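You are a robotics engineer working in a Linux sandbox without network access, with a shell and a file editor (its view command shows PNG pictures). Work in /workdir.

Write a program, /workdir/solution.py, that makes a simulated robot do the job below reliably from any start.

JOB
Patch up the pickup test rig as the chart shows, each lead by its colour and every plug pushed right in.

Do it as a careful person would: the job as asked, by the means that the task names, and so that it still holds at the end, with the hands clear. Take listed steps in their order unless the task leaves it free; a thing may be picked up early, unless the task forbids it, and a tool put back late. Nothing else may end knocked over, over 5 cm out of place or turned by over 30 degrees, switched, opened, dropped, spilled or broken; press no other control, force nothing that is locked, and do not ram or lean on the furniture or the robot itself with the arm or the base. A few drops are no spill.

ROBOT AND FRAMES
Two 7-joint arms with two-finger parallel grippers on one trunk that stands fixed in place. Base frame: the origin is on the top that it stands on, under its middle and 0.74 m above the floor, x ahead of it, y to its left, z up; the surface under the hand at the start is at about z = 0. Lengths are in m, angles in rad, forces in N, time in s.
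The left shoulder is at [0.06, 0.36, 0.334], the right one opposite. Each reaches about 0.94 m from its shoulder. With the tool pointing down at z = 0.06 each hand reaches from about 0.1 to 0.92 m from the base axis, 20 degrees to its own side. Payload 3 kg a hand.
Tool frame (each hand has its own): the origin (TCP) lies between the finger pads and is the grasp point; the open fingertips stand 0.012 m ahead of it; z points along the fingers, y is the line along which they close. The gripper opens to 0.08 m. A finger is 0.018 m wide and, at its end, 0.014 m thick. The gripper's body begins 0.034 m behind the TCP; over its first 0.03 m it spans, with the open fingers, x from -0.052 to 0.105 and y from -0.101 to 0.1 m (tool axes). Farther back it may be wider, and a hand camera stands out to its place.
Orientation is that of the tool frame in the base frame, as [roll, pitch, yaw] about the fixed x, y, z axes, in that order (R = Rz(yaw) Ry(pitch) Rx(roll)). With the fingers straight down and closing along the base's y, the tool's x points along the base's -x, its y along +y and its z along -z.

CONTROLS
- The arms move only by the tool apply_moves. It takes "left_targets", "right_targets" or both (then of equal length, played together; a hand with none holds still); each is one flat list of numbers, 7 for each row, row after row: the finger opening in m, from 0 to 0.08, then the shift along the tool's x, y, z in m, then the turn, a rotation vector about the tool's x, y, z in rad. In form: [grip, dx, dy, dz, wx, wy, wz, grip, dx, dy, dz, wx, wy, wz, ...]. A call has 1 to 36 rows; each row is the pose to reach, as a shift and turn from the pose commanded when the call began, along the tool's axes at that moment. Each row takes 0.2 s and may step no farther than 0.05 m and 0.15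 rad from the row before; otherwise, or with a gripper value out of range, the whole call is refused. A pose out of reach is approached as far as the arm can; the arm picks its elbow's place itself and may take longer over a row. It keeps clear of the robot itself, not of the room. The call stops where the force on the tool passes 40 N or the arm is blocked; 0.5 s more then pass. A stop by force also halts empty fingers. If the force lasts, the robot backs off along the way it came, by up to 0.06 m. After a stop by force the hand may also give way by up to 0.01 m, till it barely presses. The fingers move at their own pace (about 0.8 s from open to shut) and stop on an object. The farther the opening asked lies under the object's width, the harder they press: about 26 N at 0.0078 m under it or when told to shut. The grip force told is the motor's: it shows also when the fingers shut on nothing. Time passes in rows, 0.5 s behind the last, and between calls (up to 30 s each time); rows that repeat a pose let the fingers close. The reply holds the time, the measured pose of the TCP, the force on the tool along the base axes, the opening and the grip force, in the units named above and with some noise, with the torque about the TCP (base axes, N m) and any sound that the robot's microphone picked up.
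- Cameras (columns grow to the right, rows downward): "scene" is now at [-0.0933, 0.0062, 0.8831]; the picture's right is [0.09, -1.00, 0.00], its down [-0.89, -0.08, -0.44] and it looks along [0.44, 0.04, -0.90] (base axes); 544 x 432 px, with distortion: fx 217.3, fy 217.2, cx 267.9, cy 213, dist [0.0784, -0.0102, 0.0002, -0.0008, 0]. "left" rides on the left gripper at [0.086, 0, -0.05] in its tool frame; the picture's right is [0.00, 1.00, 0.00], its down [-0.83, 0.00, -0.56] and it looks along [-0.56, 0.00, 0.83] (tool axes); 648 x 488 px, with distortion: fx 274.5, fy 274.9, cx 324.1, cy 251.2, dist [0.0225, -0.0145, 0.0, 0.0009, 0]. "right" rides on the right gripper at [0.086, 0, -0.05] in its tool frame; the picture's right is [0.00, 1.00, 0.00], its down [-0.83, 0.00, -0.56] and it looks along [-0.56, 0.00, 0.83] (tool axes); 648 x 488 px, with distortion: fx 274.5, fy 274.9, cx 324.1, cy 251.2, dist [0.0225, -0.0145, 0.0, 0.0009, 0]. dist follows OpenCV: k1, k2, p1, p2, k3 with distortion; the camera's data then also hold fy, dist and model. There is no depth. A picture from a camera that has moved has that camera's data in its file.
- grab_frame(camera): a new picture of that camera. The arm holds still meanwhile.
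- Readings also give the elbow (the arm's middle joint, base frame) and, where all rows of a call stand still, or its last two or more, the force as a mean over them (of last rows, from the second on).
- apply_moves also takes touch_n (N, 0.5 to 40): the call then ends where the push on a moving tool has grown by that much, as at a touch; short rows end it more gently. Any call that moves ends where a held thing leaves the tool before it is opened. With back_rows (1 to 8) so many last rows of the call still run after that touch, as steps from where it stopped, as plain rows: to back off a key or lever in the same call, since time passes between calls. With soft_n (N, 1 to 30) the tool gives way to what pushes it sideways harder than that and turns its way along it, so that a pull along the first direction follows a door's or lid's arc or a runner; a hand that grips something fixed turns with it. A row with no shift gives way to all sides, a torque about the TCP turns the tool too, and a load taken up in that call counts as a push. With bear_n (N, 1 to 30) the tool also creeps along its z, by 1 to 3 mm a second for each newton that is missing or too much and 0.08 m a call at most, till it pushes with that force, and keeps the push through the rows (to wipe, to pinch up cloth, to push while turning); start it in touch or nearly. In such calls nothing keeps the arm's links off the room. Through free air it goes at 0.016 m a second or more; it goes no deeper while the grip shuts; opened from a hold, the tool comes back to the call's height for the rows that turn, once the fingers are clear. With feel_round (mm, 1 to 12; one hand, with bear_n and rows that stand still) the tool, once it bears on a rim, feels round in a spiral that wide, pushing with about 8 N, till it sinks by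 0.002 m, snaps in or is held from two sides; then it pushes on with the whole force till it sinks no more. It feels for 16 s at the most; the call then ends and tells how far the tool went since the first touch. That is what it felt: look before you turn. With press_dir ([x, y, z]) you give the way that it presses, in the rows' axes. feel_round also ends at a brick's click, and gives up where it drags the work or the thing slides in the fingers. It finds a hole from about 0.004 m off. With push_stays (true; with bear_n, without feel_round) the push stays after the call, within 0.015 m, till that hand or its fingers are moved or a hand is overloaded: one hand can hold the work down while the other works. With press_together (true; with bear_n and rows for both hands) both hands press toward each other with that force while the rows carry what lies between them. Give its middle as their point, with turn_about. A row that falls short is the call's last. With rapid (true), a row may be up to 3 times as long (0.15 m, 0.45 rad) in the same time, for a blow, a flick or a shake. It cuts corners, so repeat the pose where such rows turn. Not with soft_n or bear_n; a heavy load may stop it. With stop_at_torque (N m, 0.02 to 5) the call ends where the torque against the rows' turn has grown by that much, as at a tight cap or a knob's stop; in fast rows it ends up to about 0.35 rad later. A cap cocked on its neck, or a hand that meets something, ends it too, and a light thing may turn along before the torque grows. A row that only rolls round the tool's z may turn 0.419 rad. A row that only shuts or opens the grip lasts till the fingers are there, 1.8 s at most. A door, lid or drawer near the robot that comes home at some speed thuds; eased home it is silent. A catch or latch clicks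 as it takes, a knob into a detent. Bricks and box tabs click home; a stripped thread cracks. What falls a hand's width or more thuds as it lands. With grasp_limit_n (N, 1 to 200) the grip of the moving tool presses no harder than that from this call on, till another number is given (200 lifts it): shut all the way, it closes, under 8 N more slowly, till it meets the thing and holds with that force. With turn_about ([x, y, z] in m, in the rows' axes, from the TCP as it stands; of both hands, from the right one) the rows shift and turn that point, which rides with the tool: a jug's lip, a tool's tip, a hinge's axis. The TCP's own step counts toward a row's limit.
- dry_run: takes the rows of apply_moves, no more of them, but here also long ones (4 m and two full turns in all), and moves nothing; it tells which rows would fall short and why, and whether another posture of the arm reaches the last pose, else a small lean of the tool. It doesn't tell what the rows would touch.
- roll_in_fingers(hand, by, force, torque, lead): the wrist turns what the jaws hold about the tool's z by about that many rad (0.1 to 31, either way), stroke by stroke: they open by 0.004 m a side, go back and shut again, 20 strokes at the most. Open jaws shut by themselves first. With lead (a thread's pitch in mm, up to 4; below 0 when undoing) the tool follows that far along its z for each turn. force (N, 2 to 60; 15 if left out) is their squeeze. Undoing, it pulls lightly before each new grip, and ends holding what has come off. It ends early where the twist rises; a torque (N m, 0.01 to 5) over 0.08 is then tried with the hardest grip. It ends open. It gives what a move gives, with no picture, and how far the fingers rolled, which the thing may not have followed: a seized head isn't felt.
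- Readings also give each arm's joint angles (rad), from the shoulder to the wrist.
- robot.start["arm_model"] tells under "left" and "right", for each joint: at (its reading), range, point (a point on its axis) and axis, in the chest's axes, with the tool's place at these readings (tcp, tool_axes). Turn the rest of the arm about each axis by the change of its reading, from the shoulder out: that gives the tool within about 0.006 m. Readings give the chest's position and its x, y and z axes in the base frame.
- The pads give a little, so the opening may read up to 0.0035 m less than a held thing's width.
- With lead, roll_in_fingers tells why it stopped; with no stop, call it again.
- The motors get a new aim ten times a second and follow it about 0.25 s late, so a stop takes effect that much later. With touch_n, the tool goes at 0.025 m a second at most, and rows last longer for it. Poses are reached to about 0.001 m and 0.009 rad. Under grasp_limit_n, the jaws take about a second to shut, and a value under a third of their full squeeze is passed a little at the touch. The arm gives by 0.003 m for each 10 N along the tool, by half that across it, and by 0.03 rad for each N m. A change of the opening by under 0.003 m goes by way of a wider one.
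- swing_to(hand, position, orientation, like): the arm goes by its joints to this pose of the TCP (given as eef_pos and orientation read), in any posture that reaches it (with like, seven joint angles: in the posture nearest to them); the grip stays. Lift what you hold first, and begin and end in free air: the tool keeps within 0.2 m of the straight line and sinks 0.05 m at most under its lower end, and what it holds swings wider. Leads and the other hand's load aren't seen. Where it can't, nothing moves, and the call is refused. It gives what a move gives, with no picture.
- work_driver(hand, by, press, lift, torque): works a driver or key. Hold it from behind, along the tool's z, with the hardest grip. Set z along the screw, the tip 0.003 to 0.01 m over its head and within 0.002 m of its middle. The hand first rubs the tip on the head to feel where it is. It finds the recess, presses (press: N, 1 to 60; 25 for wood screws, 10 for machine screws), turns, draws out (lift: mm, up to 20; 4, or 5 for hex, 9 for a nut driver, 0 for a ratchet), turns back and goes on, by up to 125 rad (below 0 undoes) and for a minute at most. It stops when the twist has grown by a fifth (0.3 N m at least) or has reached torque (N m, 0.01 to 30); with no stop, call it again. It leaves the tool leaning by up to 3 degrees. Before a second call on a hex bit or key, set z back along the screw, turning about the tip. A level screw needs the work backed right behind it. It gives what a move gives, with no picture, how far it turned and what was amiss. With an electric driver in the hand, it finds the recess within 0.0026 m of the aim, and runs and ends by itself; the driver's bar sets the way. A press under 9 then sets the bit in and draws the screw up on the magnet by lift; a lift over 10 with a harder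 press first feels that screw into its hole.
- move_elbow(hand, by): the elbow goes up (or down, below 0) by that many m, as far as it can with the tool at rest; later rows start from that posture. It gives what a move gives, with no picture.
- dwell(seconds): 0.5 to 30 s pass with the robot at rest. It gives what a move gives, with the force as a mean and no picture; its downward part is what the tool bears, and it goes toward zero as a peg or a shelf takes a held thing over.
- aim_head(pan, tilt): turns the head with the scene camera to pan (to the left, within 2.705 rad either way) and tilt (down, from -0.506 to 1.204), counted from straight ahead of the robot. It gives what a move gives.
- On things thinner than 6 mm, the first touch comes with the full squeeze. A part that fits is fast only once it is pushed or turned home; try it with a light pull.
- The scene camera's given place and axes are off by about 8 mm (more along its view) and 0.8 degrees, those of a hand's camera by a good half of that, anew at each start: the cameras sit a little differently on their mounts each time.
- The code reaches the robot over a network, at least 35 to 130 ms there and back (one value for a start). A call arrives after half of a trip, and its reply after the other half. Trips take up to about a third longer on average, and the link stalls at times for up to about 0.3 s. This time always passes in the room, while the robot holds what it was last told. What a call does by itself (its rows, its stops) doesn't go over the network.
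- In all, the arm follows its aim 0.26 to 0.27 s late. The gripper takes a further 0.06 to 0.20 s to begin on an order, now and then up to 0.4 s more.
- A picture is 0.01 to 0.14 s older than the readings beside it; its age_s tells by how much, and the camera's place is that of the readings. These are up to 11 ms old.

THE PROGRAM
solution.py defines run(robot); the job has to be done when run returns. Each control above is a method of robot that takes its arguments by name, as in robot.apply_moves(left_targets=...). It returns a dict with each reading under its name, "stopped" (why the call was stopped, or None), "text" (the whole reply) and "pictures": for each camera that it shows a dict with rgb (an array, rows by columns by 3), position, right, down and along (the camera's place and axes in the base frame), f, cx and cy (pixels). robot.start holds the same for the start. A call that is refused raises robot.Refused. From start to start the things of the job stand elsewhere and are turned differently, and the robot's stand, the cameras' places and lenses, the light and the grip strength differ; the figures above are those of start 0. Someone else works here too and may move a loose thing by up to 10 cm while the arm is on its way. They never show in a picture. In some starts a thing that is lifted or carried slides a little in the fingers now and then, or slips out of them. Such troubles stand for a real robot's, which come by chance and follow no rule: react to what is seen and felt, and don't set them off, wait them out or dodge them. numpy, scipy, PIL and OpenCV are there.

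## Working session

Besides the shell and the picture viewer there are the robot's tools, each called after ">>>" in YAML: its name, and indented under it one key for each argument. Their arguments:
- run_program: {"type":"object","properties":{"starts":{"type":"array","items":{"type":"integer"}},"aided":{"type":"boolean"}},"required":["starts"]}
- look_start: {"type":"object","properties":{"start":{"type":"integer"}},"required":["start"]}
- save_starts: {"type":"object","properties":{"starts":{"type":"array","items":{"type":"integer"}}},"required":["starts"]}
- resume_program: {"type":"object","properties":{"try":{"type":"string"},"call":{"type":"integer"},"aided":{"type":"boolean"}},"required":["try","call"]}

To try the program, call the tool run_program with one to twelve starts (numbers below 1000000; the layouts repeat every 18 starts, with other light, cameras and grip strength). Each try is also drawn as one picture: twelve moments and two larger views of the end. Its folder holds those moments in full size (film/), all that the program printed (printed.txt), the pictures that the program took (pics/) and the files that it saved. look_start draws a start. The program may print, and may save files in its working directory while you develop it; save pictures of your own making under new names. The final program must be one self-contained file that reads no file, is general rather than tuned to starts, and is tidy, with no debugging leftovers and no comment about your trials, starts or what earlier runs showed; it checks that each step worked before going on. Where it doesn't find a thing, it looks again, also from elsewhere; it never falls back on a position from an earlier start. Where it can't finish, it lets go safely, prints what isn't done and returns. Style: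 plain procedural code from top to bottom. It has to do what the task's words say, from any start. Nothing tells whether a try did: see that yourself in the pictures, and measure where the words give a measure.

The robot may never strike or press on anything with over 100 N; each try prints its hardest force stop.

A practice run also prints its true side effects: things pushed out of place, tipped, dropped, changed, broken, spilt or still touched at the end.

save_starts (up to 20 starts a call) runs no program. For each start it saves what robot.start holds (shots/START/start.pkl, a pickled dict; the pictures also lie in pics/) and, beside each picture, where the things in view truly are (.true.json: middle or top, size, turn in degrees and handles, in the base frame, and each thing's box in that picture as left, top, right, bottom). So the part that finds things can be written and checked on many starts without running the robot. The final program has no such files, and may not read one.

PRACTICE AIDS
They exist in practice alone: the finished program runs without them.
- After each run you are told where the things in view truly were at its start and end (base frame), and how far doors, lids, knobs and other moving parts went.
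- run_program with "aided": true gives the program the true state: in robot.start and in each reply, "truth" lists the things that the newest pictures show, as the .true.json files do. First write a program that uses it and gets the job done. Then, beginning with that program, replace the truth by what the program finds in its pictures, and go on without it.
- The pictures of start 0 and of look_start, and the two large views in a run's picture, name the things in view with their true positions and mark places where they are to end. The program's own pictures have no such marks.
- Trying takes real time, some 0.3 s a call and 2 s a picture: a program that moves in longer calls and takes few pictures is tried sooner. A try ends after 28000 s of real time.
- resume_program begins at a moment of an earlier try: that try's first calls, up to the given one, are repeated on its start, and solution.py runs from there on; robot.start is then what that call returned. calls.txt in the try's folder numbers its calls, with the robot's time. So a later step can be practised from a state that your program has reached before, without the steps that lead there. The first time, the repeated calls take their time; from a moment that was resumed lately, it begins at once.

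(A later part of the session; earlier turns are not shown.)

```bash
cd /workdir && wc -l dev/main.py dev/dbg.py dev/lg.py && sed -n 1,420p dev/main.py
```

```text
 1100 dev/main.py
   68 dev/dbg.py
   25 dev/lg.py
 1193 total
"""Patch up the pickup test rig as its chart shows.

The hand's camera is calibrated on the rig's sockets and the wiring is read off the chart.
Then, in an order that buries no loose plug under a finished lead, each plug is found, gripped
by its barrel, measured in the fingers and pushed home. At the end every seat is looked at.
"""
import itertools

import cv2
import numpy as np
from scipy.optimize import least_squares
from scipy.spatial.transform import Rotation

UP = np.array([0.0, 0.0, 1.0])

# The rig: its sockets from left to right, and how far each lies to the left of selector B.
SOCKET_NAMES = ("plank NECK", "plank BRIDGE", "selector A", "selector B", "selector OUT",
                "tuner IN", "tuner OUT", "amp INPUT", "amp PHONES")
SOCKET_SIDE = np.array([0.228, 0.138, 0.044, 0.0, -0.044, -0.113, -0.159, -0.236, -0.332])
SOCKET_HEIGHT = 0.030
SELECTOR_WIDTH = 0.132
# What the hand keeps out of: from this far ahead of the sockets, from side, to side, up to this height.
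RIG_BOXES = ((-0.003, -0.2, 0.29, 0.06), (0.008, -0.2, 0.29, 0.079),
             (-0.003, -0.385, -0.185, 0.089), (0.028, -0.385, -0.185, 0.11))

# A plug, along its axis from the middle of the barrel.
TIP, SHOULDER, BARREL_FRONT, BARREL_BACK, BOOT_END = 0.052, 0.022, 0.017, -0.0178, -0.029
BARREL_RADIUS = 0.0065
# Its edges as seen from behind: place along it, radius, angle from its top, and whether its
# colour lies inside (1) or outside (-1) of the edge, or the edge is one of the metal (0).
HELD_EDGES = np.array([(along, radius, angle, kind) for along, radius, angles, kind in (
    (BOOT_END, 0.0024, np.linspace(-1.3, 1.3, 9), 1), (BARREL_BACK, 0.004, np.linspace(-1.7, 1.7, 13), -1),
    (BARREL_BACK, 0.0058, (-2.3, -2.0, 2.0, 2.3), 1), (-0.012, BARREL_RADIUS, (-1.6, -1.4, 1.4, 1.6), 1),
    (BARREL_FRONT, 0.0062, np.linspace(-0.9, 0.9, 7), 0),
    (SHOULDER, 0.0064, (-1.2, -1.0, -0.8, -0.6, 0.6, 0.8, 1.0, 1.2), 0),
    (TIP - 0.0022, 0.0032, np.linspace(-1.2, 1.2, 9), 0)) for angle in angles])

# Hue from, hue to (degrees) and least saturation, with the mat balanced to grey.
COLOURS = {"red": (-25, 11, 0.33), "orange": (11, 31, 0.38), "green": (90, 165, 0.18), "blue": (200, 258, 0.2)}

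# The arm and the hand.
SHOULDER_PLACE = (0.06, 0.36)
CAMERA_MOUNT = np.array([0.086, 0.0, -0.05])
HAND_OUTLINE = np.array([[x, y, -0.036] for x in (-0.021, 0.021) for y in np.linspace(-0.103, 0.103, 9)]
                        + [[x, y, -0.07] for x in (-0.03, 0.03) for y in np.linspace(-0.103, 0.103, 9)]
                        + [[x, y, z] for x, z in ((-0.053, -0.044), (0.092, -0.048), (0.11, -0.068))
                           for y in (-0.025, 0.025)])
LOOK_DOWN = -0.4      # with this lean the camera looks down on the bench
CARRY_HEIGHT = 0.085
HANG_HEIGHT = 0.41    # a lead that is held this high by one plug hangs clear of the others
OPEN = 0.08


class GiveUp(Exception):
    """The job cannot be finished."""


# ---------------------------------------------------------------- moving

def hand_axes(yaw, lean):
    """The hand's frame: ahead, left and up, with the camera behind and the wrist leaning back by lean."""
    return Rotation.from_euler("yz", [-lean, yaw]).as_matrix()


def tool_axes(yaw, lean):
    return hand_axes(yaw, lean) * [-1, 1, -1]


def heading(yaw, pitch=0.0):
    return np.stack(np.broadcast_arrays(np.cos(yaw) * np.cos(pitch), np.sin(yaw) * np.cos(pitch), np.sin(pitch)), -1)


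def wrap(angle):
    return (angle + np.pi) % (2 * np.pi) - np.pi


def tool_pose(job):
    reading, hand = job["reading"], job["hand"]
    return np.array(reading[hand + "_eef_pos"]), Rotation.from_euler("xyz", reading[hand + "_orientation"]).as_matrix()


def felt(job, name):
    return np.array(job["reading"][job["hand"] + "_" + name])


def aimed(job):
    """The commanded pose as (place, yaw, lean)."""
    place, axes, yaw = job["aim"][job["hand"]]
    return place, yaw, np.arctan2(axes[:, 2] @ heading(yaw), -axes[2, 2])


def rows_along(job, way, grip, step):
    """Rows from the commanded pose through the way's (place, yaw, lean) points."""
    before, rows = aimed(job), []
    for point in way:
        shift, turn = np.linalg.norm(point[0] - before[0]), np.hypot(point[1] - before[1], point[2] - before[2])
        count = max(1, int(np.ceil(max(shift / step, turn / 0.12))))
        for k in range(1, count + 1):
            place, yaw, lean = (a + (b - a) * k / count for a, b in zip(before, point))
            rows.append((grip, place, yaw, lean))
        before = point
    return rows


def as_targets(job, rows):
    start, axes, _ = job["aim"][job["hand"]]
    flat = []
    for grip, place, yaw, lean in rows:
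        flat += [grip, *(axes.T @ (place - start)), *Rotation.from_matrix(axes.T @ tool_axes(yaw, lean)).as_rotvec()]
    return {job["hand"] + "_targets": [float(v) for v in flat]}


def move(job, *way, grip=None, step=0.045, hold=0, **options):
    """Go through the way's (place, yaw, lean) points. Returns why the move was stopped, or None."""
    hand = job["hand"]
    job["grip"][hand] = job["grip"][hand] if grip is None else grip
    rows = rows_along(job, way, job["grip"][hand], step)
    rows += rows[-1:] * hold
    while rows:
        part, rows = rows[:22], rows[22:]
        job["reading"] = job["robot"].apply_moves(**as_targets(job, part), **options)
        job["heard"] += job["reading"].get("heard", "") + " "
        _, goal, yaw, lean = part[-1]
        place, axes = tool_pose(job)
        if job["reading"]["stopped"] or np.linalg.norm(place - goal) > 0.012:
            near = min(part, key=lambda row: np.linalg.norm(row[1] - place)
                       + 0.1 * np.linalg.norm(tool_axes(*row[2:]) - axes))[2]
            job["aim"][hand] = (place, axes, near + wrap(np.arctan2(-axes[0, 1], axes[1, 1]) - near))
            return job["reading"]["stopped"] or "it fell short"
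        job["aim"][hand] = (goal, tool_axes(yaw, lean), yaw)
    return None


def correct(job, point, tolerance):
    """Go to a point in free air and take out what the measured pose is still off by."""
    for _ in range(4):
        stopped = move(job, point, hold=1)
        place, axes = tool_pose(job)
        if stopped or np.linalg.norm(place - point[0]) < tolerance:
            return stopped
        job["aim"][job["hand"]] = (place, axes, point[1])
    return None


def in_reach(job, *way):
    rows = rows_along(job, way, job["grip"][job["hand"]], 0.15)
    keep = sorted(set(np.linspace(0, len(rows) - 1, 30).round().astype(int)))
    return "fall short" not in job["robot"].dry_run(**as_targets(job, [rows[k] for k in keep]))["text"]


def rise(job, height):
    """Straight up to at least this height."""
    place, yaw, lean = aimed(job)
    if place[2] < height - 0.002:
        move(job, (np.array([place[0], place[1], height]), yaw, lean))


def straighten(job):
    """High above the bench: bring the elbow back over the arm's line if it has wandered off."""
    hand = job["hand"]
    joints = felt(job, "joint angles")
    place, axes = tool_pose(job)
    if (abs(joints[2]) > 0.35 or abs(joints[4]) > 1.0) and place[2] > 0.25:
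        side = 1 if hand == "left" else -1
        bearing = np.arctan2(SHOULDER_PLACE[1] - side * place[1], place[0] - SHOULDER_PLACE[0])
        try:
            job["reading"] = job["robot"].swing_to(
                hand=hand, position=list(place), orientation=list(felt(job, "orientation")),
                like=[bearing, 0.0, 0.0, 2.2, 0.0, 1.3, bearing])
        except job["robot"].Refused:
            return
        job["aim"][hand] = (place, axes, job["aim"][hand][2])


def park(job, hand):
    working, job["hand"] = job["hand"], hand
    rise(job, 0.32)
    move(job, (np.array([0.38, 0.6 if hand == "left" else -0.6, 0.34]), 0.0, 0.0), grip=OPEN)
    job["hand"] = working


# ---------------------------------------------------------------- cameras

def as_view(picture):
    view = dict(picture, pos=np.array(picture["position"], float),
                axes=np.array([picture["right"], picture["down"], picture["along"]], float))
    view["image"] = cv2.GaussianBlur(picture["rgb"].astype(np.float32), (0, 0), 0.6)
    return view


def shifted(view, fix):
    """The view with its camera shifted and turned on its mount."""
    return dict(view, pos=view["pos"] + fix[:3] @ view["axes"],
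                axes=Rotation.from_rotvec(fix[3:]).as_matrix() @ view["axes"])


def look(job):
    """A picture from the working hand, which has to be at rest."""
    hand = job["hand"]
    view = as_view(job["robot"].grab_frame(camera=hand)["pictures"][hand])
    place, axes = tool_pose(job)
    view["pos"] = place + axes @ CAMERA_MOUNT
    view["balance"] = job["balance"].get(hand, np.ones(3))
    return shifted(view, job["fix"].get(hand, np.zeros(6)))


def look_down(job, over, height):
    """A picture from this height, with the camera a little short of the point over."""
    axes = tool_axes(job["yaw"], LOOK_DOWN)
    place = np.array([over[0], over[1], height]) - 0.1 * height * heading(job["yaw"]) - axes @ CAMERA_MOUNT
    move(job, (place, job["yaw"], LOOK_DOWN), grip=OPEN, hold=2)
    view = look(job)
    straighten(job)
    return view


def project(view, points):
    local = (points - view["pos"]) @ view["axes"].T
    depth = np.maximum(local[..., 2], 1e-3)
    x, y = local[..., 0] / depth, local[..., 1] / depth
    k1, k2, p1, p2, k3 = view.get("dist", np.zeros(5))
    r2 = np.minimum(x * x + y * y, 2.6)
    radial = 1 + r2 * (k1 + r2 * (k2 + r2 * k3))
    u = x * radial + 2 * p1 * x * y + p2 * (r2 + 2 * x * x)
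    v = y * radial + p1 * (r2 + 2 * y * y) + 2 * p2 * x * y
    return np.stack([view["f"] * u + view["cx"], view.get("fy", view["f"]) * v + view["cy"]], -1)


def sample(image, pixels):
    """The image at these pixel places, and 0 outside it."""
    flat = np.clip(pixels.reshape(-1, 2), -10, 5000).astype(np.float32)
    grid = np.pad(flat, ((0, -len(flat) % 1024), (0, 0))).reshape(-1, 1024, 2)
    values = cv2.remap(image, grid, None, cv2.INTER_LINEAR).reshape(-1, *image.shape[2:])
    return values[:len(flat)].reshape(*pixels.shape[:-1], *image.shape[2:])


def in_picture(view, pixels):
    height, width = view["image"].shape[:2]
    return (pixels > 2).all(-1) & (pixels < [width - 3, height - 3]).all(-1)


def hues(view):
    """Hue in degrees, chroma and saturation of each pixel."""
    image = view["image"] * np.float32(view.get("balance", 1))
    a = image[..., 0] - (image[..., 1] + image[..., 2]) / 2
    b = (image[..., 1] - image[..., 2]) * np.float32(0.866)
    chroma = np.hypot(a, b)
    return (np.degrees(np.arctan2(b, a)) + 60) % 360 - 60, chroma, chroma / (image.max(-1) + 15)


def colour_maps(view):
    """For each lead colour: how surely each pixel has it (0 to 1), and how much of it the pixel holds."""
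    if "sure" not in view:
        hue, chroma, saturation = hues(view)
        view["sure"], view["amount"], view["tinted"] = {}, {}, {}
        for colour, (low, high, least) in COLOURS.items():
            window = np.clip(0.5 + np.minimum(hue - low, high - hue) / 4, 0, 1)
            view["amount"][colour] = amount = window * chroma
            share = amount / (cv2.dilate(amount, np.ones((7, 7))) + 1)    # leaves out the blur round thin things
            view["tinted"][colour] = np.clip(0.5 + (saturation - least) / 0.12, 0, window)
            view["sure"][colour] = np.clip(0.5 + (share - 0.5) / 0.25, 0, view["tinted"][colour])
        view["any"] = np.minimum(sum(view["sure"].values()), 1)
    return view["sure"], view["amount"]


def plane(origin, across, down, a_range, b_range, cell):
    """A grid of points: columns along across, rows along down."""
    a, b = np.arange(a_range[0], a_range[1] + cell / 2, cell), np.arange(b_range[0], b_range[1] + cell / 2, cell)
    return origin + a[None, :, None] * across + b[:, None, None] * down


# ---------------------------------------------------------------- the rig and its chart

def on_rig(job, ahead, side, up):
    """A place told from the bench under selector B."""
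    return job["origin"] + ahead * heading(job["yaw"]) + side * heading(job["yaw"] + np.pi / 2) + up * UP


def rig_coordinates(job, points):
    return (points - job["origin"]) @ np.array([heading(job["yaw"]), heading(job["yaw"] + np.pi / 2), UP]).T


def bench(job, aheads, sides, cell, up=0.003):
    """A grid of points on the bench."""
    return plane(on_rig(job, 0, 0, up), heading(job["yaw"]), heading(job["yaw"] + np.pi / 2), aheads, sides, cell)


def yellow_patches(view, points):
    hue, _, saturation = hues(view)
    yellow = ((hue > 34) & (hue < 58) & (saturation > 0.55)).astype(np.float32)
    count, labels = cv2.connectedComponents((sample(yellow, project(view, points)) > 0.5).astype(np.uint8))
    sizes = np.bincount(labels.ravel())
    return [points[labels == k] for k in range(1, count) if sizes[k] > 300]


def find_selector(view):
    """The middle of the yellow box's lower front edge, or None."""
    found = []
    for patch in yellow_patches(view, plane(np.zeros(3), np.eye(3)[0], np.eye(3)[1], (0.2, 1.0), (-0.8, 0.8), 0.002)):
        front = np.percentile(patch[:, 0], 1)
        low, high = np.percentile(patch[patch[:, 0] < front + 0.025, 1], [1, 99])
        if front < 0.7 and 0.65 < (high - low) / SELECTOR_WIDTH < 1.4 and np.ptp(patch[:, 0]) > 0.06:
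            found.append((-len(patch), front, (low + high) / 2))
    return np.array([*min(found)[1:], 0.0]) if found else None


def find_rig(job):
    robot = job["robot"]
    origin = find_selector(as_view(robot.start["pictures"]["scene"]))
    if origin is None:
        park(job, "left")
        park(job, "right")
        for pan in (0.0, 0.5, -0.5):
            robot.aim_head(pan=pan, tilt=1.0)
            origin = find_selector(as_view(robot.grab_frame(camera="scene")["pictures"]["scene"]))
            if origin is not None:
                break
        else:
            raise GiveUp("the rig is nowhere to be seen")
    job["origin"] = origin


def find_socket(job, view, guess, reach):
    """The pixel of the dark hole in a bright nut that is nearest to the guess, or None."""
    cell, half = 0.00025, 24
    span = (-reach - half * cell, reach + half * cell)
    points = plane(guess, heading(job["yaw"] + np.pi / 2), UP, span, span, cell)
    pixels = project(view, points)
    grey = np.sqrt(sample(view["image"], pixels).mean(-1) + 4)
    radius = np.hypot(*np.mgrid[-half:half + 1, -half:half + 1]) * cell
    disc = (radius <= half * cell).astype(np.float32)
    shape = np.clip((radius - 0.0037) / 0.0005, -1, 1).astype(np.float32)
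    shape = (shape - shape[disc > 0].mean()) * disc
    mean, square = (cv2.filter2D(image, -1, disc / disc.sum()) for image in (grey, grey * grey))
    spread = np.sqrt((np.maximum(square - mean * mean, 0) + 0.05) * disc.sum() * (shape * shape).sum())
    whole = cv2.erode(in_picture(view, pixels).astype(np.uint8), np.ones_like(disc, np.uint8), borderValue=0)
    score = cv2.filter2D(grey, -1, shape) / spread * whole
    row, column = np.unravel_index(score.argmax(), score.shape)
    if score[row, column] < 0.78 or not whole[row - 1:row + 2, column - 1:column + 2].all():
        return None
    weights = np.maximum(score - score[row, column] + 0.04, 0)[row - 4:row + 5, column - 4:column + 5]
    return np.average(pixels[row - 4:row + 5, column - 4:column + 5].reshape(-1, 2), 0, weights.ravel())


def adjust(job, sightings, fix, slack):
    """Fit the camera's place on its mount, the rig's place and each socket's to the sightings."""
    def sockets_for(values):
        side = heading(values[9] + np.pi / 2)
        return values[6:9] + SOCKET_HEIGHT * UP + SOCKET_SIDE[:, None] * side + values[10:].reshape(-1, 3)

    def misses(values):
        sockets = sockets_for(values)
        seen = [project(shifted(view, values[:6]), sockets[k]) - pixel for view, k, pixel in sightings]
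        doubts = [values[:3] / 0.03, values[3:6] / 0.05, [values[8] / 0.02, values[9] / 0.5], values[10:] / slack]
        return np.concatenate(seen + doubts)

    fit = least_squares(misses, np.r_[fix, job["origin"], job["yaw"], np.zeros(27)], loss="soft_l1", f_scale=0.3,
                        x_scale=0.001, max_nfev=60)
    job["origin"], job["yaw"], job["sockets"] = fit.x[6:9], fit.x[9], sockets_for(fit.x)
    return fit.x[:6], np.hypot(*fit.fun[:2 * len(sightings)].reshape(-1, 2).T)


def sight_sockets(job, views, fix, reach):
    sightings = []
    for view, (k, socket) in itertools.product(views, enumerate(job["sockets"])):
        fixed = shifted(view, fix)
        ray = socket - fixed["pos"]
        if k not in job["plugged"] and np.linalg.norm(ray) < min(0.3, ray @ heading(job["yaw"]) / 0.55):
            pixel = find_socket(job, fixed, socket, reach)
            if pixel is not None:
                sightings.append((view, k, pixel))
    return sightings


def calibrate(job, wider):
    """Look at the sockets from many sides. Returns whether the pictures agree on where they are."""
    hand = job["hand"]
    job["fix"].pop(hand, None)
    views, fix = [], np.zeros(6)
    for ahead, side, up, yaw, lean in ((-0.09, 0.0, 0.115, 0.0, 0.1), (-0.06, 0.19, 0.08, 0.0, 0.1),
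                                       (-0.08, 0.14, 0.085, -0.7, 0.1), (-0.06, 0.03, 0.095, 0.0, -0.3),
                                       (-0.06, -0.06, 0.11, 0.0, 0.45), (-0.08, -0.12, 0.085, 0.7, 0.1),
                                       (-0.06, -0.19, 0.08, 0.0, 0.1)):
        point = (on_rig(job, ahead - wider, side + wider, up + wider), job["yaw"] + yaw, lean)
        if in_reach(job, point) and not move(job, point, grip=OPEN, hold=3):
            views.append(look(job))
            sightings = sight_sockets(job, views[:1], fix, 0.018) if len(views) == 1 else []
            if len(sightings) >= 3:
                fix, _ = adjust(job, sightings, fix, 0.001)
    for reach, slack in ((0.012, 0.001), (0.004, 0.003)):
        sightings = sight_sockets(job, views, fix, reach)
        if len(sightings) < 6:
            return False
        fix, misses = adjust(job, sightings, fix, slack)
    job["fix"][hand] = fix
    return np.median(misses) < 0.5 and len(sightings) > len(SOCKET_NAMES) - len(job["plugged"]) + 4


def take_up(job, hand):
    """Make this the working hand: park the other one, and set up this one's camera."""
    park(job, "right" if hand == "left" else "left")
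    job["hand"] = hand
    rise(job, 0.30)
    for attempt in range(3):
        view = look_down(job, on_rig(job, -0.11 - 0.02 * attempt, 0.03 * attempt, 0), 0.36)
        pixels = project(view, bench(job, (-0.25, -0.04), (-0.25, 0.25), 0.005))
        mat = np.median(sample(view["image"], pixels)[in_picture(view, pixels)], 0)
        job["balance"][hand] = view["balance"] = mat.mean() / mat
        if not job["plugged"]:
            origin = find_selector(view)
            job["origin"] = job["origin"] if origin is None else origin
            job["sockets"] = np.array([on_rig(job, 0, side, SOCKET_HEIGHT) for side in SOCKET_SIDE])
        if calibrate(job, 0.012 * attempt):
            return
        rise(job, 0.15)
    raise GiveUp("the sockets could not be made out")


def wires_on_chart(job, view):
    """For each colour the two sockets that its wire joins, or None if the chart is not clear."""
```

```bash
cd /workdir && sed -n 420,790p dev/main.py
```

```text
    """For each colour the two sockets that its wire joins, or None if the chart is not clear."""
    side = heading(job["yaw"] + np.pi / 2)
    patches = yellow_patches(view, plane(on_rig(job, 0.2, 0, 0), side, UP, (-0.4, 0.4), (0.05, 0.4), 0.001))
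    if not patches:
        return None
    box = rig_coordinates(job, max(patches, key=len))
    bottom = np.percentile(box[:, 2], 0.5)
    right, left = np.percentile(box[box[:, 2] < bottom + 0.025, 1], [0.5, 99.5])
    scale = (left - right) / SELECTOR_WIDTH    # the chart draws the rig to scale
    strip = plane(on_rig(job, 0.2, (left + right) / 2, bottom), side * scale, UP * scale,
                  (-0.36, 0.26), (-0.028, -0.012), 0.001)
    nearness = np.abs(np.linspace(-0.36, 0.26, strip.shape[1])[:, None] - SOCKET_SIDE) < 0.02
    wires = {}
    for colour, sure in colour_maps(view)[0].items():
        widths = np.median(sample(sure, project(view, strip)), 0) @ nearness
        wires[colour] = [int(k) for k in np.flatnonzero((widths > 3) & (widths < 22))]
    ends = sum(wires.values(), [])
    return wires if all(len(pair) == 2 for pair in wires.values()) and len(set(ends)) == len(ends) else None


def read_chart(job):
    rise(job, 0.12)
    for side, up, lean in ((-0.04, 0.24, 0.45), (0.03, 0.28, 0.4), (-0.1, 0.22, 0.55)):
        move(job, (on_rig(job, -0.03, side, up), job["yaw"], lean), grip=OPEN, hold=1)
        job["wires"] = wires_on_chart(job, look(job))
        if job["wires"]:
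            return
    raise GiveUp("the chart could not be read")


# ---------------------------------------------------------------- seeing plugs
# A plug's pose is [x, y, z, yaw, pitch]: the middle of its barrel and the way that its pin points.

def seated_pose(job, k):
    return np.r_[job["sockets"][k] - SHOULDER * heading(job["yaw"]), job["yaw"], 0.0]


def plug_points(poses, local):
    """Points given along, left of and above a plug's axis, for one pose or many."""
    poses = np.asarray(poses)
    axis, left = heading(poses[..., 3], poses[..., 4]), heading(poses[..., 3] + np.pi / 2)
    return poses[..., None, :3] + local @ np.stack([axis, left, np.cross(axis, left)], -2)


def along_plug(pose, distance):
    return pose[:3] + distance * heading(pose[3], pose[4])


def pattern_score(view, colour, poses):
    """How much the picture looks like a plug of this colour at these poses: about 1 for a clear one."""
    own = colour_maps(view)[0][colour]
    grey = view["image"].max(-1)

    def part(image, along, across, up):
        local = np.array([[a, b, up] for a in along for b in across])
        return sample(image, project(view, plug_points(poses, local)))

    along = np.linspace(-0.015, 0.013, 7)
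    barrel = part(own + 0.4 * (view["any"] - own), along, (-0.0042, 0, 0.0042), 0)
    barrel = barrel.reshape(*barrel.shape[:-1], 7, 3).min(-1).mean(-1)
    flanks = np.minimum(part(own, along, (-0.0105,), 0).mean(-1) + part(own, along, (0.0105,), 0).mean(-1), 1.5)
    metal = part(own, (0.0205, 0.026, 0.034, 0.042), (0,), 0.003).mean(-1)
    boot = part(own, (-0.022, -0.0255), (0,), 0.002).mean(-1)
    cable = part(own, (-0.035, -0.039, -0.043), (-0.003, -0.001, 0.001, 0.003), 0)
    cable = cable.reshape(*cable.shape[:-1], 3, 4).max(-1).mean(-1)
    collar, black = (part(grey, places, (0,), up).mean(-1) for places, up in (((0.019, 0.021), 0.005),
                                                                             ((-0.022, -0.0255), 0.002)))
    return (0.7 * barrel - 0.3 * flanks - 0.25 * metal - 0.15 * boot + 0.2 * cable
            + 0.25 * (collar - black) / (collar + black + 10))


def spot_plugs(job, view):
    """The loose plugs in a picture from above, as (colour, pose, score), the clearest first."""
    points = bench(job, (-0.38, -0.008), (-0.55, 0.55), 0.0015, BARREL_RADIUS)
    pixels = project(view, points)
    seated = np.ones(view["image"].shape[:2], np.float32)
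    for k in job["plugged"]:
        for centre in plug_points(seated_pose(job, k), np.outer(np.linspace(-0.022, 0.022, 12), [1, 0, 0])):
            radius = 0.008 * view["f"] / ((centre - view["pos"]) @ view["axes"][2])
            cv2.circle(seated, np.clip(project(view, centre), -99, 999).round().astype(int), round(radius), 0, -1)
    yaws = np.linspace(-np.pi, np.pi, 48, endpoint=False)
    found = []
    for colour, sure in colour_maps(view)[0].items():
        thick = cv2.blur(sample(sure * seated, pixels), (7, 7))
        solid = cv2.blur(sample(view["tinted"][colour], pixels), (27, 27)) > 0.85    # too broad for a lead
        solid = cv2.dilate(solid.astype(np.uint8), np.ones((45, 45), np.uint8))
        places = points[(cv2.dilate(thick, np.ones((3, 3))) > 0.62) & (solid == 0)]
        if len(places) == 0:
            continue
        poses = np.zeros((len(places), len(yaws), 5))
        poses[..., :3], poses[..., 3] = places[:, None], yaws
        scores = np.concatenate([pattern_score(view, colour, poses[k:k + 200]) for k in range(0, len(poses), 200)])
        poses, scores = poses[np.arange(len(poses)), scores.argmax(1)], scores.max(1)
        while scores.max() > 0.45:
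            best = poses[scores.argmax()]
            found.append((colour, best, scores.max()))
            offset = poses[:, :3] - best[:3]
            scores[(np.abs(offset @ heading(best[3])) < 0.035)
                   & (np.abs(offset @ heading(best[3] + np.pi / 2)) < 0.010)] = 0
    return sorted(found, key=lambda plug: -plug[2])


def outline(view, pose):
    """Points on the edge of a plug's colour in this view, and the picture's direction out of the colour at each."""
    frame = plug_points(pose, np.eye(3)) - pose[:3]
    eye = frame @ (view["pos"] - pose[:3])
    facing = np.arctan2(eye[1], eye[2])

    def radial(angle):
        return np.array([0, np.sin(facing + angle), np.cos(facing + angle)])

    forward = np.array([1.0, 0, 0])
    limb = np.arccos(min(1, BARREL_RADIUS / np.hypot(eye[1], eye[2])))
    edges = [(along * forward + BARREL_RADIUS * radial(side * limb), forward, radial(side * limb))
             for along in np.linspace(-0.014, 0.014, 9) for side in (-1, 1)]
    for along, radius, out, angles in ((BARREL_FRONT, BARREL_RADIUS, 1, np.linspace(-0.8, 0.8, 6)),
                                       (BARREL_BACK, 0.004, -1, np.linspace(-0.6, 0.6, 4)),
                                       (BOOT_END, 0.0025, 1, (-0.4, 0.4))):
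        edges += [(along * forward + radius * radial(a), radial(a + np.pi / 2), out * forward) for a in angles]
    local, tangent, outward = (np.array(column) for column in zip(*edges))
    pixels = project(view, plug_points(pose, local))
    tangent, outward = (project(view, plug_points(pose, local + 1e-4 * way)) - pixels for way in (tangent, outward))
    normal = tangent[:, ::-1] * [1, -1] / np.linalg.norm(tangent, axis=1, keepdims=True)
    return local, normal * np.sign((normal * outward).sum(1, keepdims=True))


def search(score, start, spread, rounds):
    """Climb to the best score by random tries that narrow in; the score is told how far along the search is."""
    random = np.random.default_rng(0)
    best, covariance = np.array(start, float), np.diag(np.square(spread))
    for k in range(rounds):
        tries = random.multivariate_normal(best, covariance, 400)
        scores = score(tries, k / (rounds - 1))
        top = tries[np.argsort(scores)[-40:]]
        best, covariance = top.mean(0), 0.7 * np.cov(top.T) + 0.3 * covariance
    return best


def fit_plug(job, views, colour, guess, spread):
    """The pose that fits a plug's outline to the pictures, and how much of the outline each one shows."""
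    def edge_scores(poses, width):
        scores = []
        for view, (local, normal), full in zip(views, outlines, levels):
            pixels, amount = project(view, plug_points(poses, local)), view["amount"][colour]
            step = sample(amount, pixels - width * normal) - sample(amount, pixels + width * normal)
            scores.append(np.tanh(1.5 * step / full).mean(-1))
        return np.array(scores)

    def score(poses, progress):
        lowest = poses[:, 2] - job["origin"][2] - BARREL_RADIUS - 0.016 * np.abs(poses[:, 4])
        return (edge_scores(poses, 3.5 - 2.5 * min(1, 1.5 * progress)).mean(0)
                - 2 * np.abs(lowest) * (guess[2] < 0.02) - 0.1 * np.abs(poses[:, 4]))

    pose = np.array(guess)
    for scale in (1.0, 0.3):
        outlines = [outline(view, pose) for view in views]
        middle = plug_points(pose, np.outer(np.linspace(-0.014, 0.014, 9), [1, 0, 0]))
        levels = [np.percentile(sample(colour_maps(view)[1][colour], project(view, middle)), 60) + 8 for view in views]
        pose = search(score, pose, np.array(spread) * scale, 9)
    return pose, edge_scores(pose, 2.0)


def examine(job, colour, guess):
    """Look at a plug closely from both its sides. Returns its pose, None if it is not there, and the two views."""
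    across = heading(guess[3] + np.pi / 2) * 0.045
    here = aimed(job)[0]
    sides = sorted((guess[:3] + across, guess[:3] - across), key=lambda place: np.linalg.norm(place - here))
    views = [look_down(job, place, 0.195) for place in sides]
    pose = search(lambda poses, _: sum(pattern_score(view, colour, poses) for view in views), guess,
                  (0.003, 0.003, 0.002, 0.1, 0.01), 5)
    pose, shown = fit_plug(job, views, colour, pose, (0.0015, 0.0015, 0.002, 0.05, 0.06))
    likeness = [pattern_score(view, colour, pose) for view in views]
    return pose if np.mean(shown) > 0.35 and max(likeness) > 0.55 and min(likeness) > 0.3 else None, views


def fit_hold(view, colour, guess):
    """Fit a held plug to a picture whose camera is told in the hand's frame. Returns its pose there, or None."""
    along, radius, angle, kind = HELD_EDGES.T
    amount, shade = colour_maps(view)[1][colour], np.sqrt(view["image"] + 4)
    behind = plane(guess[:3], np.eye(3)[0], np.eye(3)[1], (-0.04, 0), (-0.006, 0.006), 0.001)
    level = np.percentile(sample(amount, project(view, behind)), 90) + 5

    def edge_scores(backs, width):
        """The poses here are those of the barrel's back end, which is seen best."""
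        inner, outer = (np.c_[along - BARREL_BACK, r * np.sin(angle), r * np.cos(angle)]
                        for r in (radius - width, radius + width))
        inner, outer = project(view, plug_points(backs, inner)), project(view, plug_points(backs, outer))
        coloured = 2 * kind * (sample(amount, inner) - sample(amount, outer)) / level
        metal = np.linalg.norm(sample(shade, inner) - sample(shade, outer), axis=-1) / 2.5
        return np.tanh(np.where(kind == 0, metal, coloured))

    def score(backs, progress):
        doubt = ((backs[..., 3] / 0.12) ** 2 + 0.3 * (backs[..., 4] - guess[4]) ** 2
                 + 2 * np.abs(backs[..., 0] - expected[0]))
        return edge_scores(backs, 0.0006 - 0.0003 * progress).mean(-1) - doubt

    expected = np.r_[along_plug(guess, BARREL_BACK), guess[3:]]
    grid = expected + [(x, y, z, 0, 0) for x in np.arange(-0.014, 0.015, 0.002) for y in (-0.0007, 0, 0.0007)
                       for z in np.arange(-0.014, 0.014, 0.0005)]
    back = grid[edge_scores(grid, 0.0008)[:, along < 0].mean(-1).argmax()]
    back = search(lambda backs, _: edge_scores(backs, 0.0005)[:, along < 0].mean(-1), back,
                  (0.002, 0.0004, 0.0012, 1e-4, 0.05), 6)
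    grid = np.array([(*back[:4], pitch) for pitch in np.arange(-0.7, 0.4, 0.005)])
    scores, fits = score(grid, 0.3), []
    for _ in range(3):
        best = grid[scores.argmax()]
        fits.append(search(score, best, (0.001, 0.0003, 0.0007, 0.008, 0.012), 8))
        scores[np.abs(grid[:, 4] - best[4]) < 0.04] = -1
    back = max(fits, key=lambda fit: score(fit, 1.0))
    shown = edge_scores(back, 0.0005)
    clear = shown[along < 0].mean() > 0.4 and shown[along > 0].mean() > 0.3
    return np.r_[along_plug(back, -BARREL_BACK), back[3:]] if clear else None


# ---------------------------------------------------------------- room on the bench

def free_sockets(job, colour):
    return [k for k in job["wires"][colour] if k not in job["plugged"]]


def other_colours(colour):
    return [other for other in COLOURS if other != colour]


def lead_length(job, view, colours, aheads, sides):
    """About how many metres of cable of these colours lie in a part of the bench."""
    pixels = project(view, bench(job, aheads, sides, 0.002))
    return sum(sample(colour_maps(view)[0][colour], pixels).sum() for colour in colours) * 0.002 ** 2 / 0.0045


def plug_distance(points, pose):
    """How far points lie from a plug's outline, seen from above."""
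    offset = points[..., :2] - pose[:2]
    along = offset @ heading(pose[3])[:2]
    across = np.abs(offset @ heading(pose[3] + np.pi / 2)[:2])
    return np.minimum(np.hypot(np.maximum(np.abs(along) - 0.021, 0), np.maximum(across - BARREL_RADIUS, 0)),
                      np.hypot(along - np.clip(along, BOOT_END, TIP), across) - 0.0035)


def seen_in_all(views, images, points):
    """The least value at these points among the views that show them."""
    pixels = [project(view, points) for view in views]
    values = [np.where(in_picture(view, at), sample(image, at), np.inf)
              for view, image, at in zip(views, images, pixels)]
    return np.nan_to_num(np.min(values, 0), posinf=0)


def clutter(job, views, plugs, points):
    """For points on the bench: 1 where a cable lies or hangs, 4 where a plug does, else 0."""
    cables = 0
    for height in (0.003, 0.011, 0.019, 0.027):
        raised = points * [1, 1, 0] + (job["origin"][2] + height) * UP
        cables = np.maximum(cables, seen_in_all(views, [view["any"] for view in views], raised))
    for pose in plugs + [seated_pose(job, k) for k in job["plugged"]]:
        cables = np.where(plug_distance(points, pose) < 0.001, 4, cables)
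    return cables


def free_spot(job, view, colour, place):
    """Where, not far from this place, a plug of this colour can lie with room round it for the fingers."""
    here = rig_coordinates(job, place)

    def cost(spot):
        ahead, side = spot
        taken = lead_length(job, view, other_colours(colour), (ahead - 0.05, ahead + 0.06), (side - 0.04, side + 0.04))
        under = any(abs(side - SOCKET_SIDE[k]) < 0.045 for k in job["plugged"])
        taut = any(abs(side - SOCKET_SIDE[k]) > 0.2 for k in job["wires"][colour] if k in job["plugged"])
        return 40 * taken + 2 * under + 9 * taut + 8 * abs(side - here[1]) + 12 * abs(ahead + 0.11)

    return min(itertools.product((-0.11, -0.14, -0.17), np.arange(-0.3, 0.36, 0.015)), key=cost)


def clear_of_rig(job, place, yaw, lean, opening):
    tips = np.array([[x, y, 0.012] for x in (-0.009, 0.009) for y in (-opening / 2 - 0.014, opening / 2 + 0.014)])
    ahead, side, up = rig_coordinates(job, place + np.r_[HAND_OUTLINE, tips] @ tool_axes(yaw, lean).T).T
    return up[:-4].min() > 0.02 and not any(((ahead > front) & (side > low) & (side < high) & (up < top)).any()
                                            for front, low, high, top in RIG_BOXES)


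def troubles_near(job, place, radius):
    return sum(np.linalg.norm(place[:2] - other[:2]) < radius for other in job["troubles"])


# ---------------------------------------------------------------- picking a plug up
# A hold is a plug's pose in the hand's frame.

def fingertip_drop(lean):
    return 0.012 * np.cos(lean) + 0.009 * abs(np.sin(lean))


def hold_from(pose, place, yaw, lean):
    """The hold that a grip at this pose gives: the fingers centre the plug and turn it square."""
    middle = ((pose[:3] - place) @ heading(pose[3])) * heading(yaw) + (pose[2] - place[2]) * UP
    return np.r_[middle @ hand_axes(yaw, lean), 0.0, pose[4] - lean]


def pin_at(job, hold, k, depth, miss=(0.0, 0.0)):
    """The tool's (place, yaw, lean) with the held plug level and its tip this deep in socket k."""
    yaw, lean = job["yaw"] - hold[3], -hold[4]
    aim = job["sockets"][k] + depth * heading(job["yaw"]) + miss[0] * heading(job["yaw"] + np.pi / 2) + miss[1] * UP
    return aim - hand_axes(yaw, lean) @ along_plug(hold, TIP), yaw, lean


def goes_in(job, hold, k):
    """Whether the hand has room to push a plug home that it holds like this."""
    return -hold[4] < 0.5 and clear_of_rig(job, *pin_at(job, hold, k, TIP - SHOULDER), 0.024)


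def plan_grasps(job, pose, views, others, k):
    """Ways to grip a plug's barrel, as (cost, place, yaw, lean, opening), the best first."""
    grasps = []
    for along, skew, (spare, shift) in itertools.product(
            (-0.004, 0.001, 0.007, -0.009), (0, -0.2, 0.2, -0.4, 0.4, -0.6, 0.6),
            ((0.016, 0), (0.008, 0), (0.012, 0.003), (0.012, -0.003), (0.03, 0))):
        yaw = wrap(pose[3] + skew)
        opening = 2 * BARREL_RADIUS / np.cos(skew) + 0.018 * np.tan(abs(skew)) + spare
        ahead, left = heading(yaw), heading(yaw + np.pi / 2)
        middle = along_plug(pose, along) + shift * left
        swept = plane(middle, ahead, left, (-0.011, 0.011), (-opening / 2 - 0.016, opening / 2 + 0.016), 0.002)
        cost = (clutter(job, views, others, swept[plug_distance(swept, pose) > 0.002]).sum() / 8
                + 60 * abs(along + 0.004) + 2.5 * abs(skew) + 25 * abs(spare - 0.016) + 50 * abs(shift)
                + 2 * troubles_near(job, middle, 0.004))
        for lean, dearer in ((0.12, 0), (0.24, 0.3), (0.03, 0.6), (-0.3, 1)):
            place = middle - 0.0075 * np.tan(lean) * ahead
            place[2] = max(job["origin"][2] + fingertip_drop(lean) + 0.0007, middle[2] + 0.005)
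            if clear_of_rig(job, place, yaw, lean, opening):
                fits = goes_in(job, hold_from(pose, place, yaw, lean) + [0, 0, -0.001, 0, 0.03], k)
                grasps.append((cost + dearer + (0 if fits else 3), place, yaw, lean, opening))
    return sorted(grasps, key=lambda grasp: grasp[0])


def reachable_grasp(job, grasps):
    """The best grasp that the arm can make, with its yaw wound the way the wrist allows, or None."""
    tried = set()
    for cost, place, yaw, lean, opening in grasps:
        if cost < 8 and (yaw, lean) not in tried:
            tried.add((yaw, lean))
            for wound in [yaw] + [yaw - np.sign(yaw) * 2 * np.pi] * int(abs(yaw) > 1.5):
                if in_reach(job, (place + 0.09 * UP, wound, lean), (place, wound, lean)):
                    return place, wound, lean, opening
    return None


def reach_down(job, place, yaw, lean, opening):
    """Lower the open fingers to a place, and spread aside what they land on. Returns how far they stay above it."""
    move(job, (place + 0.03 * UP, yaw, lean), step=0.02)
    for last in (False, False, True):
        move(job, (place, yaw, lean), step=0.005, touch_n=5)
        reached = aimed(job)[0]
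        if reached[2] - place[2] < 0.002 or last:
            return reached[2] - place[2]
        move(job, (reached, yaw, lean), grip=min(opening + 0.024, OPEN))
        move(job, (reached + 0.008 * UP, yaw, lean))
        move(job, (reached + 0.008 * UP, yaw, lean), grip=opening)


def holding(job):
    return felt(job, "finger_gap") > 0.008


def pick(job, colour, pose, grasp):
    """Grip a plug, if it still lies there. Returns the hold, or None."""
    place, yaw, lean, opening = grasp
    rise(job, 0.11)
    if move(job, (place + 0.09 * UP, yaw, lean), (place + 0.05 * UP, yaw, lean), grip=opening, hold=1):
        return None
    view = look(job)
    again = search(lambda poses, _: pattern_score(view, colour, poses), pose, (0.003, 0.003, 1e-5, 0.06, 1e-5), 5)
    if pattern_score(view, colour, again) < 0.4 or np.linalg.norm(again[:2] - pose[:2]) > 0.004:
        return None
    if reach_down(job, *grasp) > 0.0055:
```

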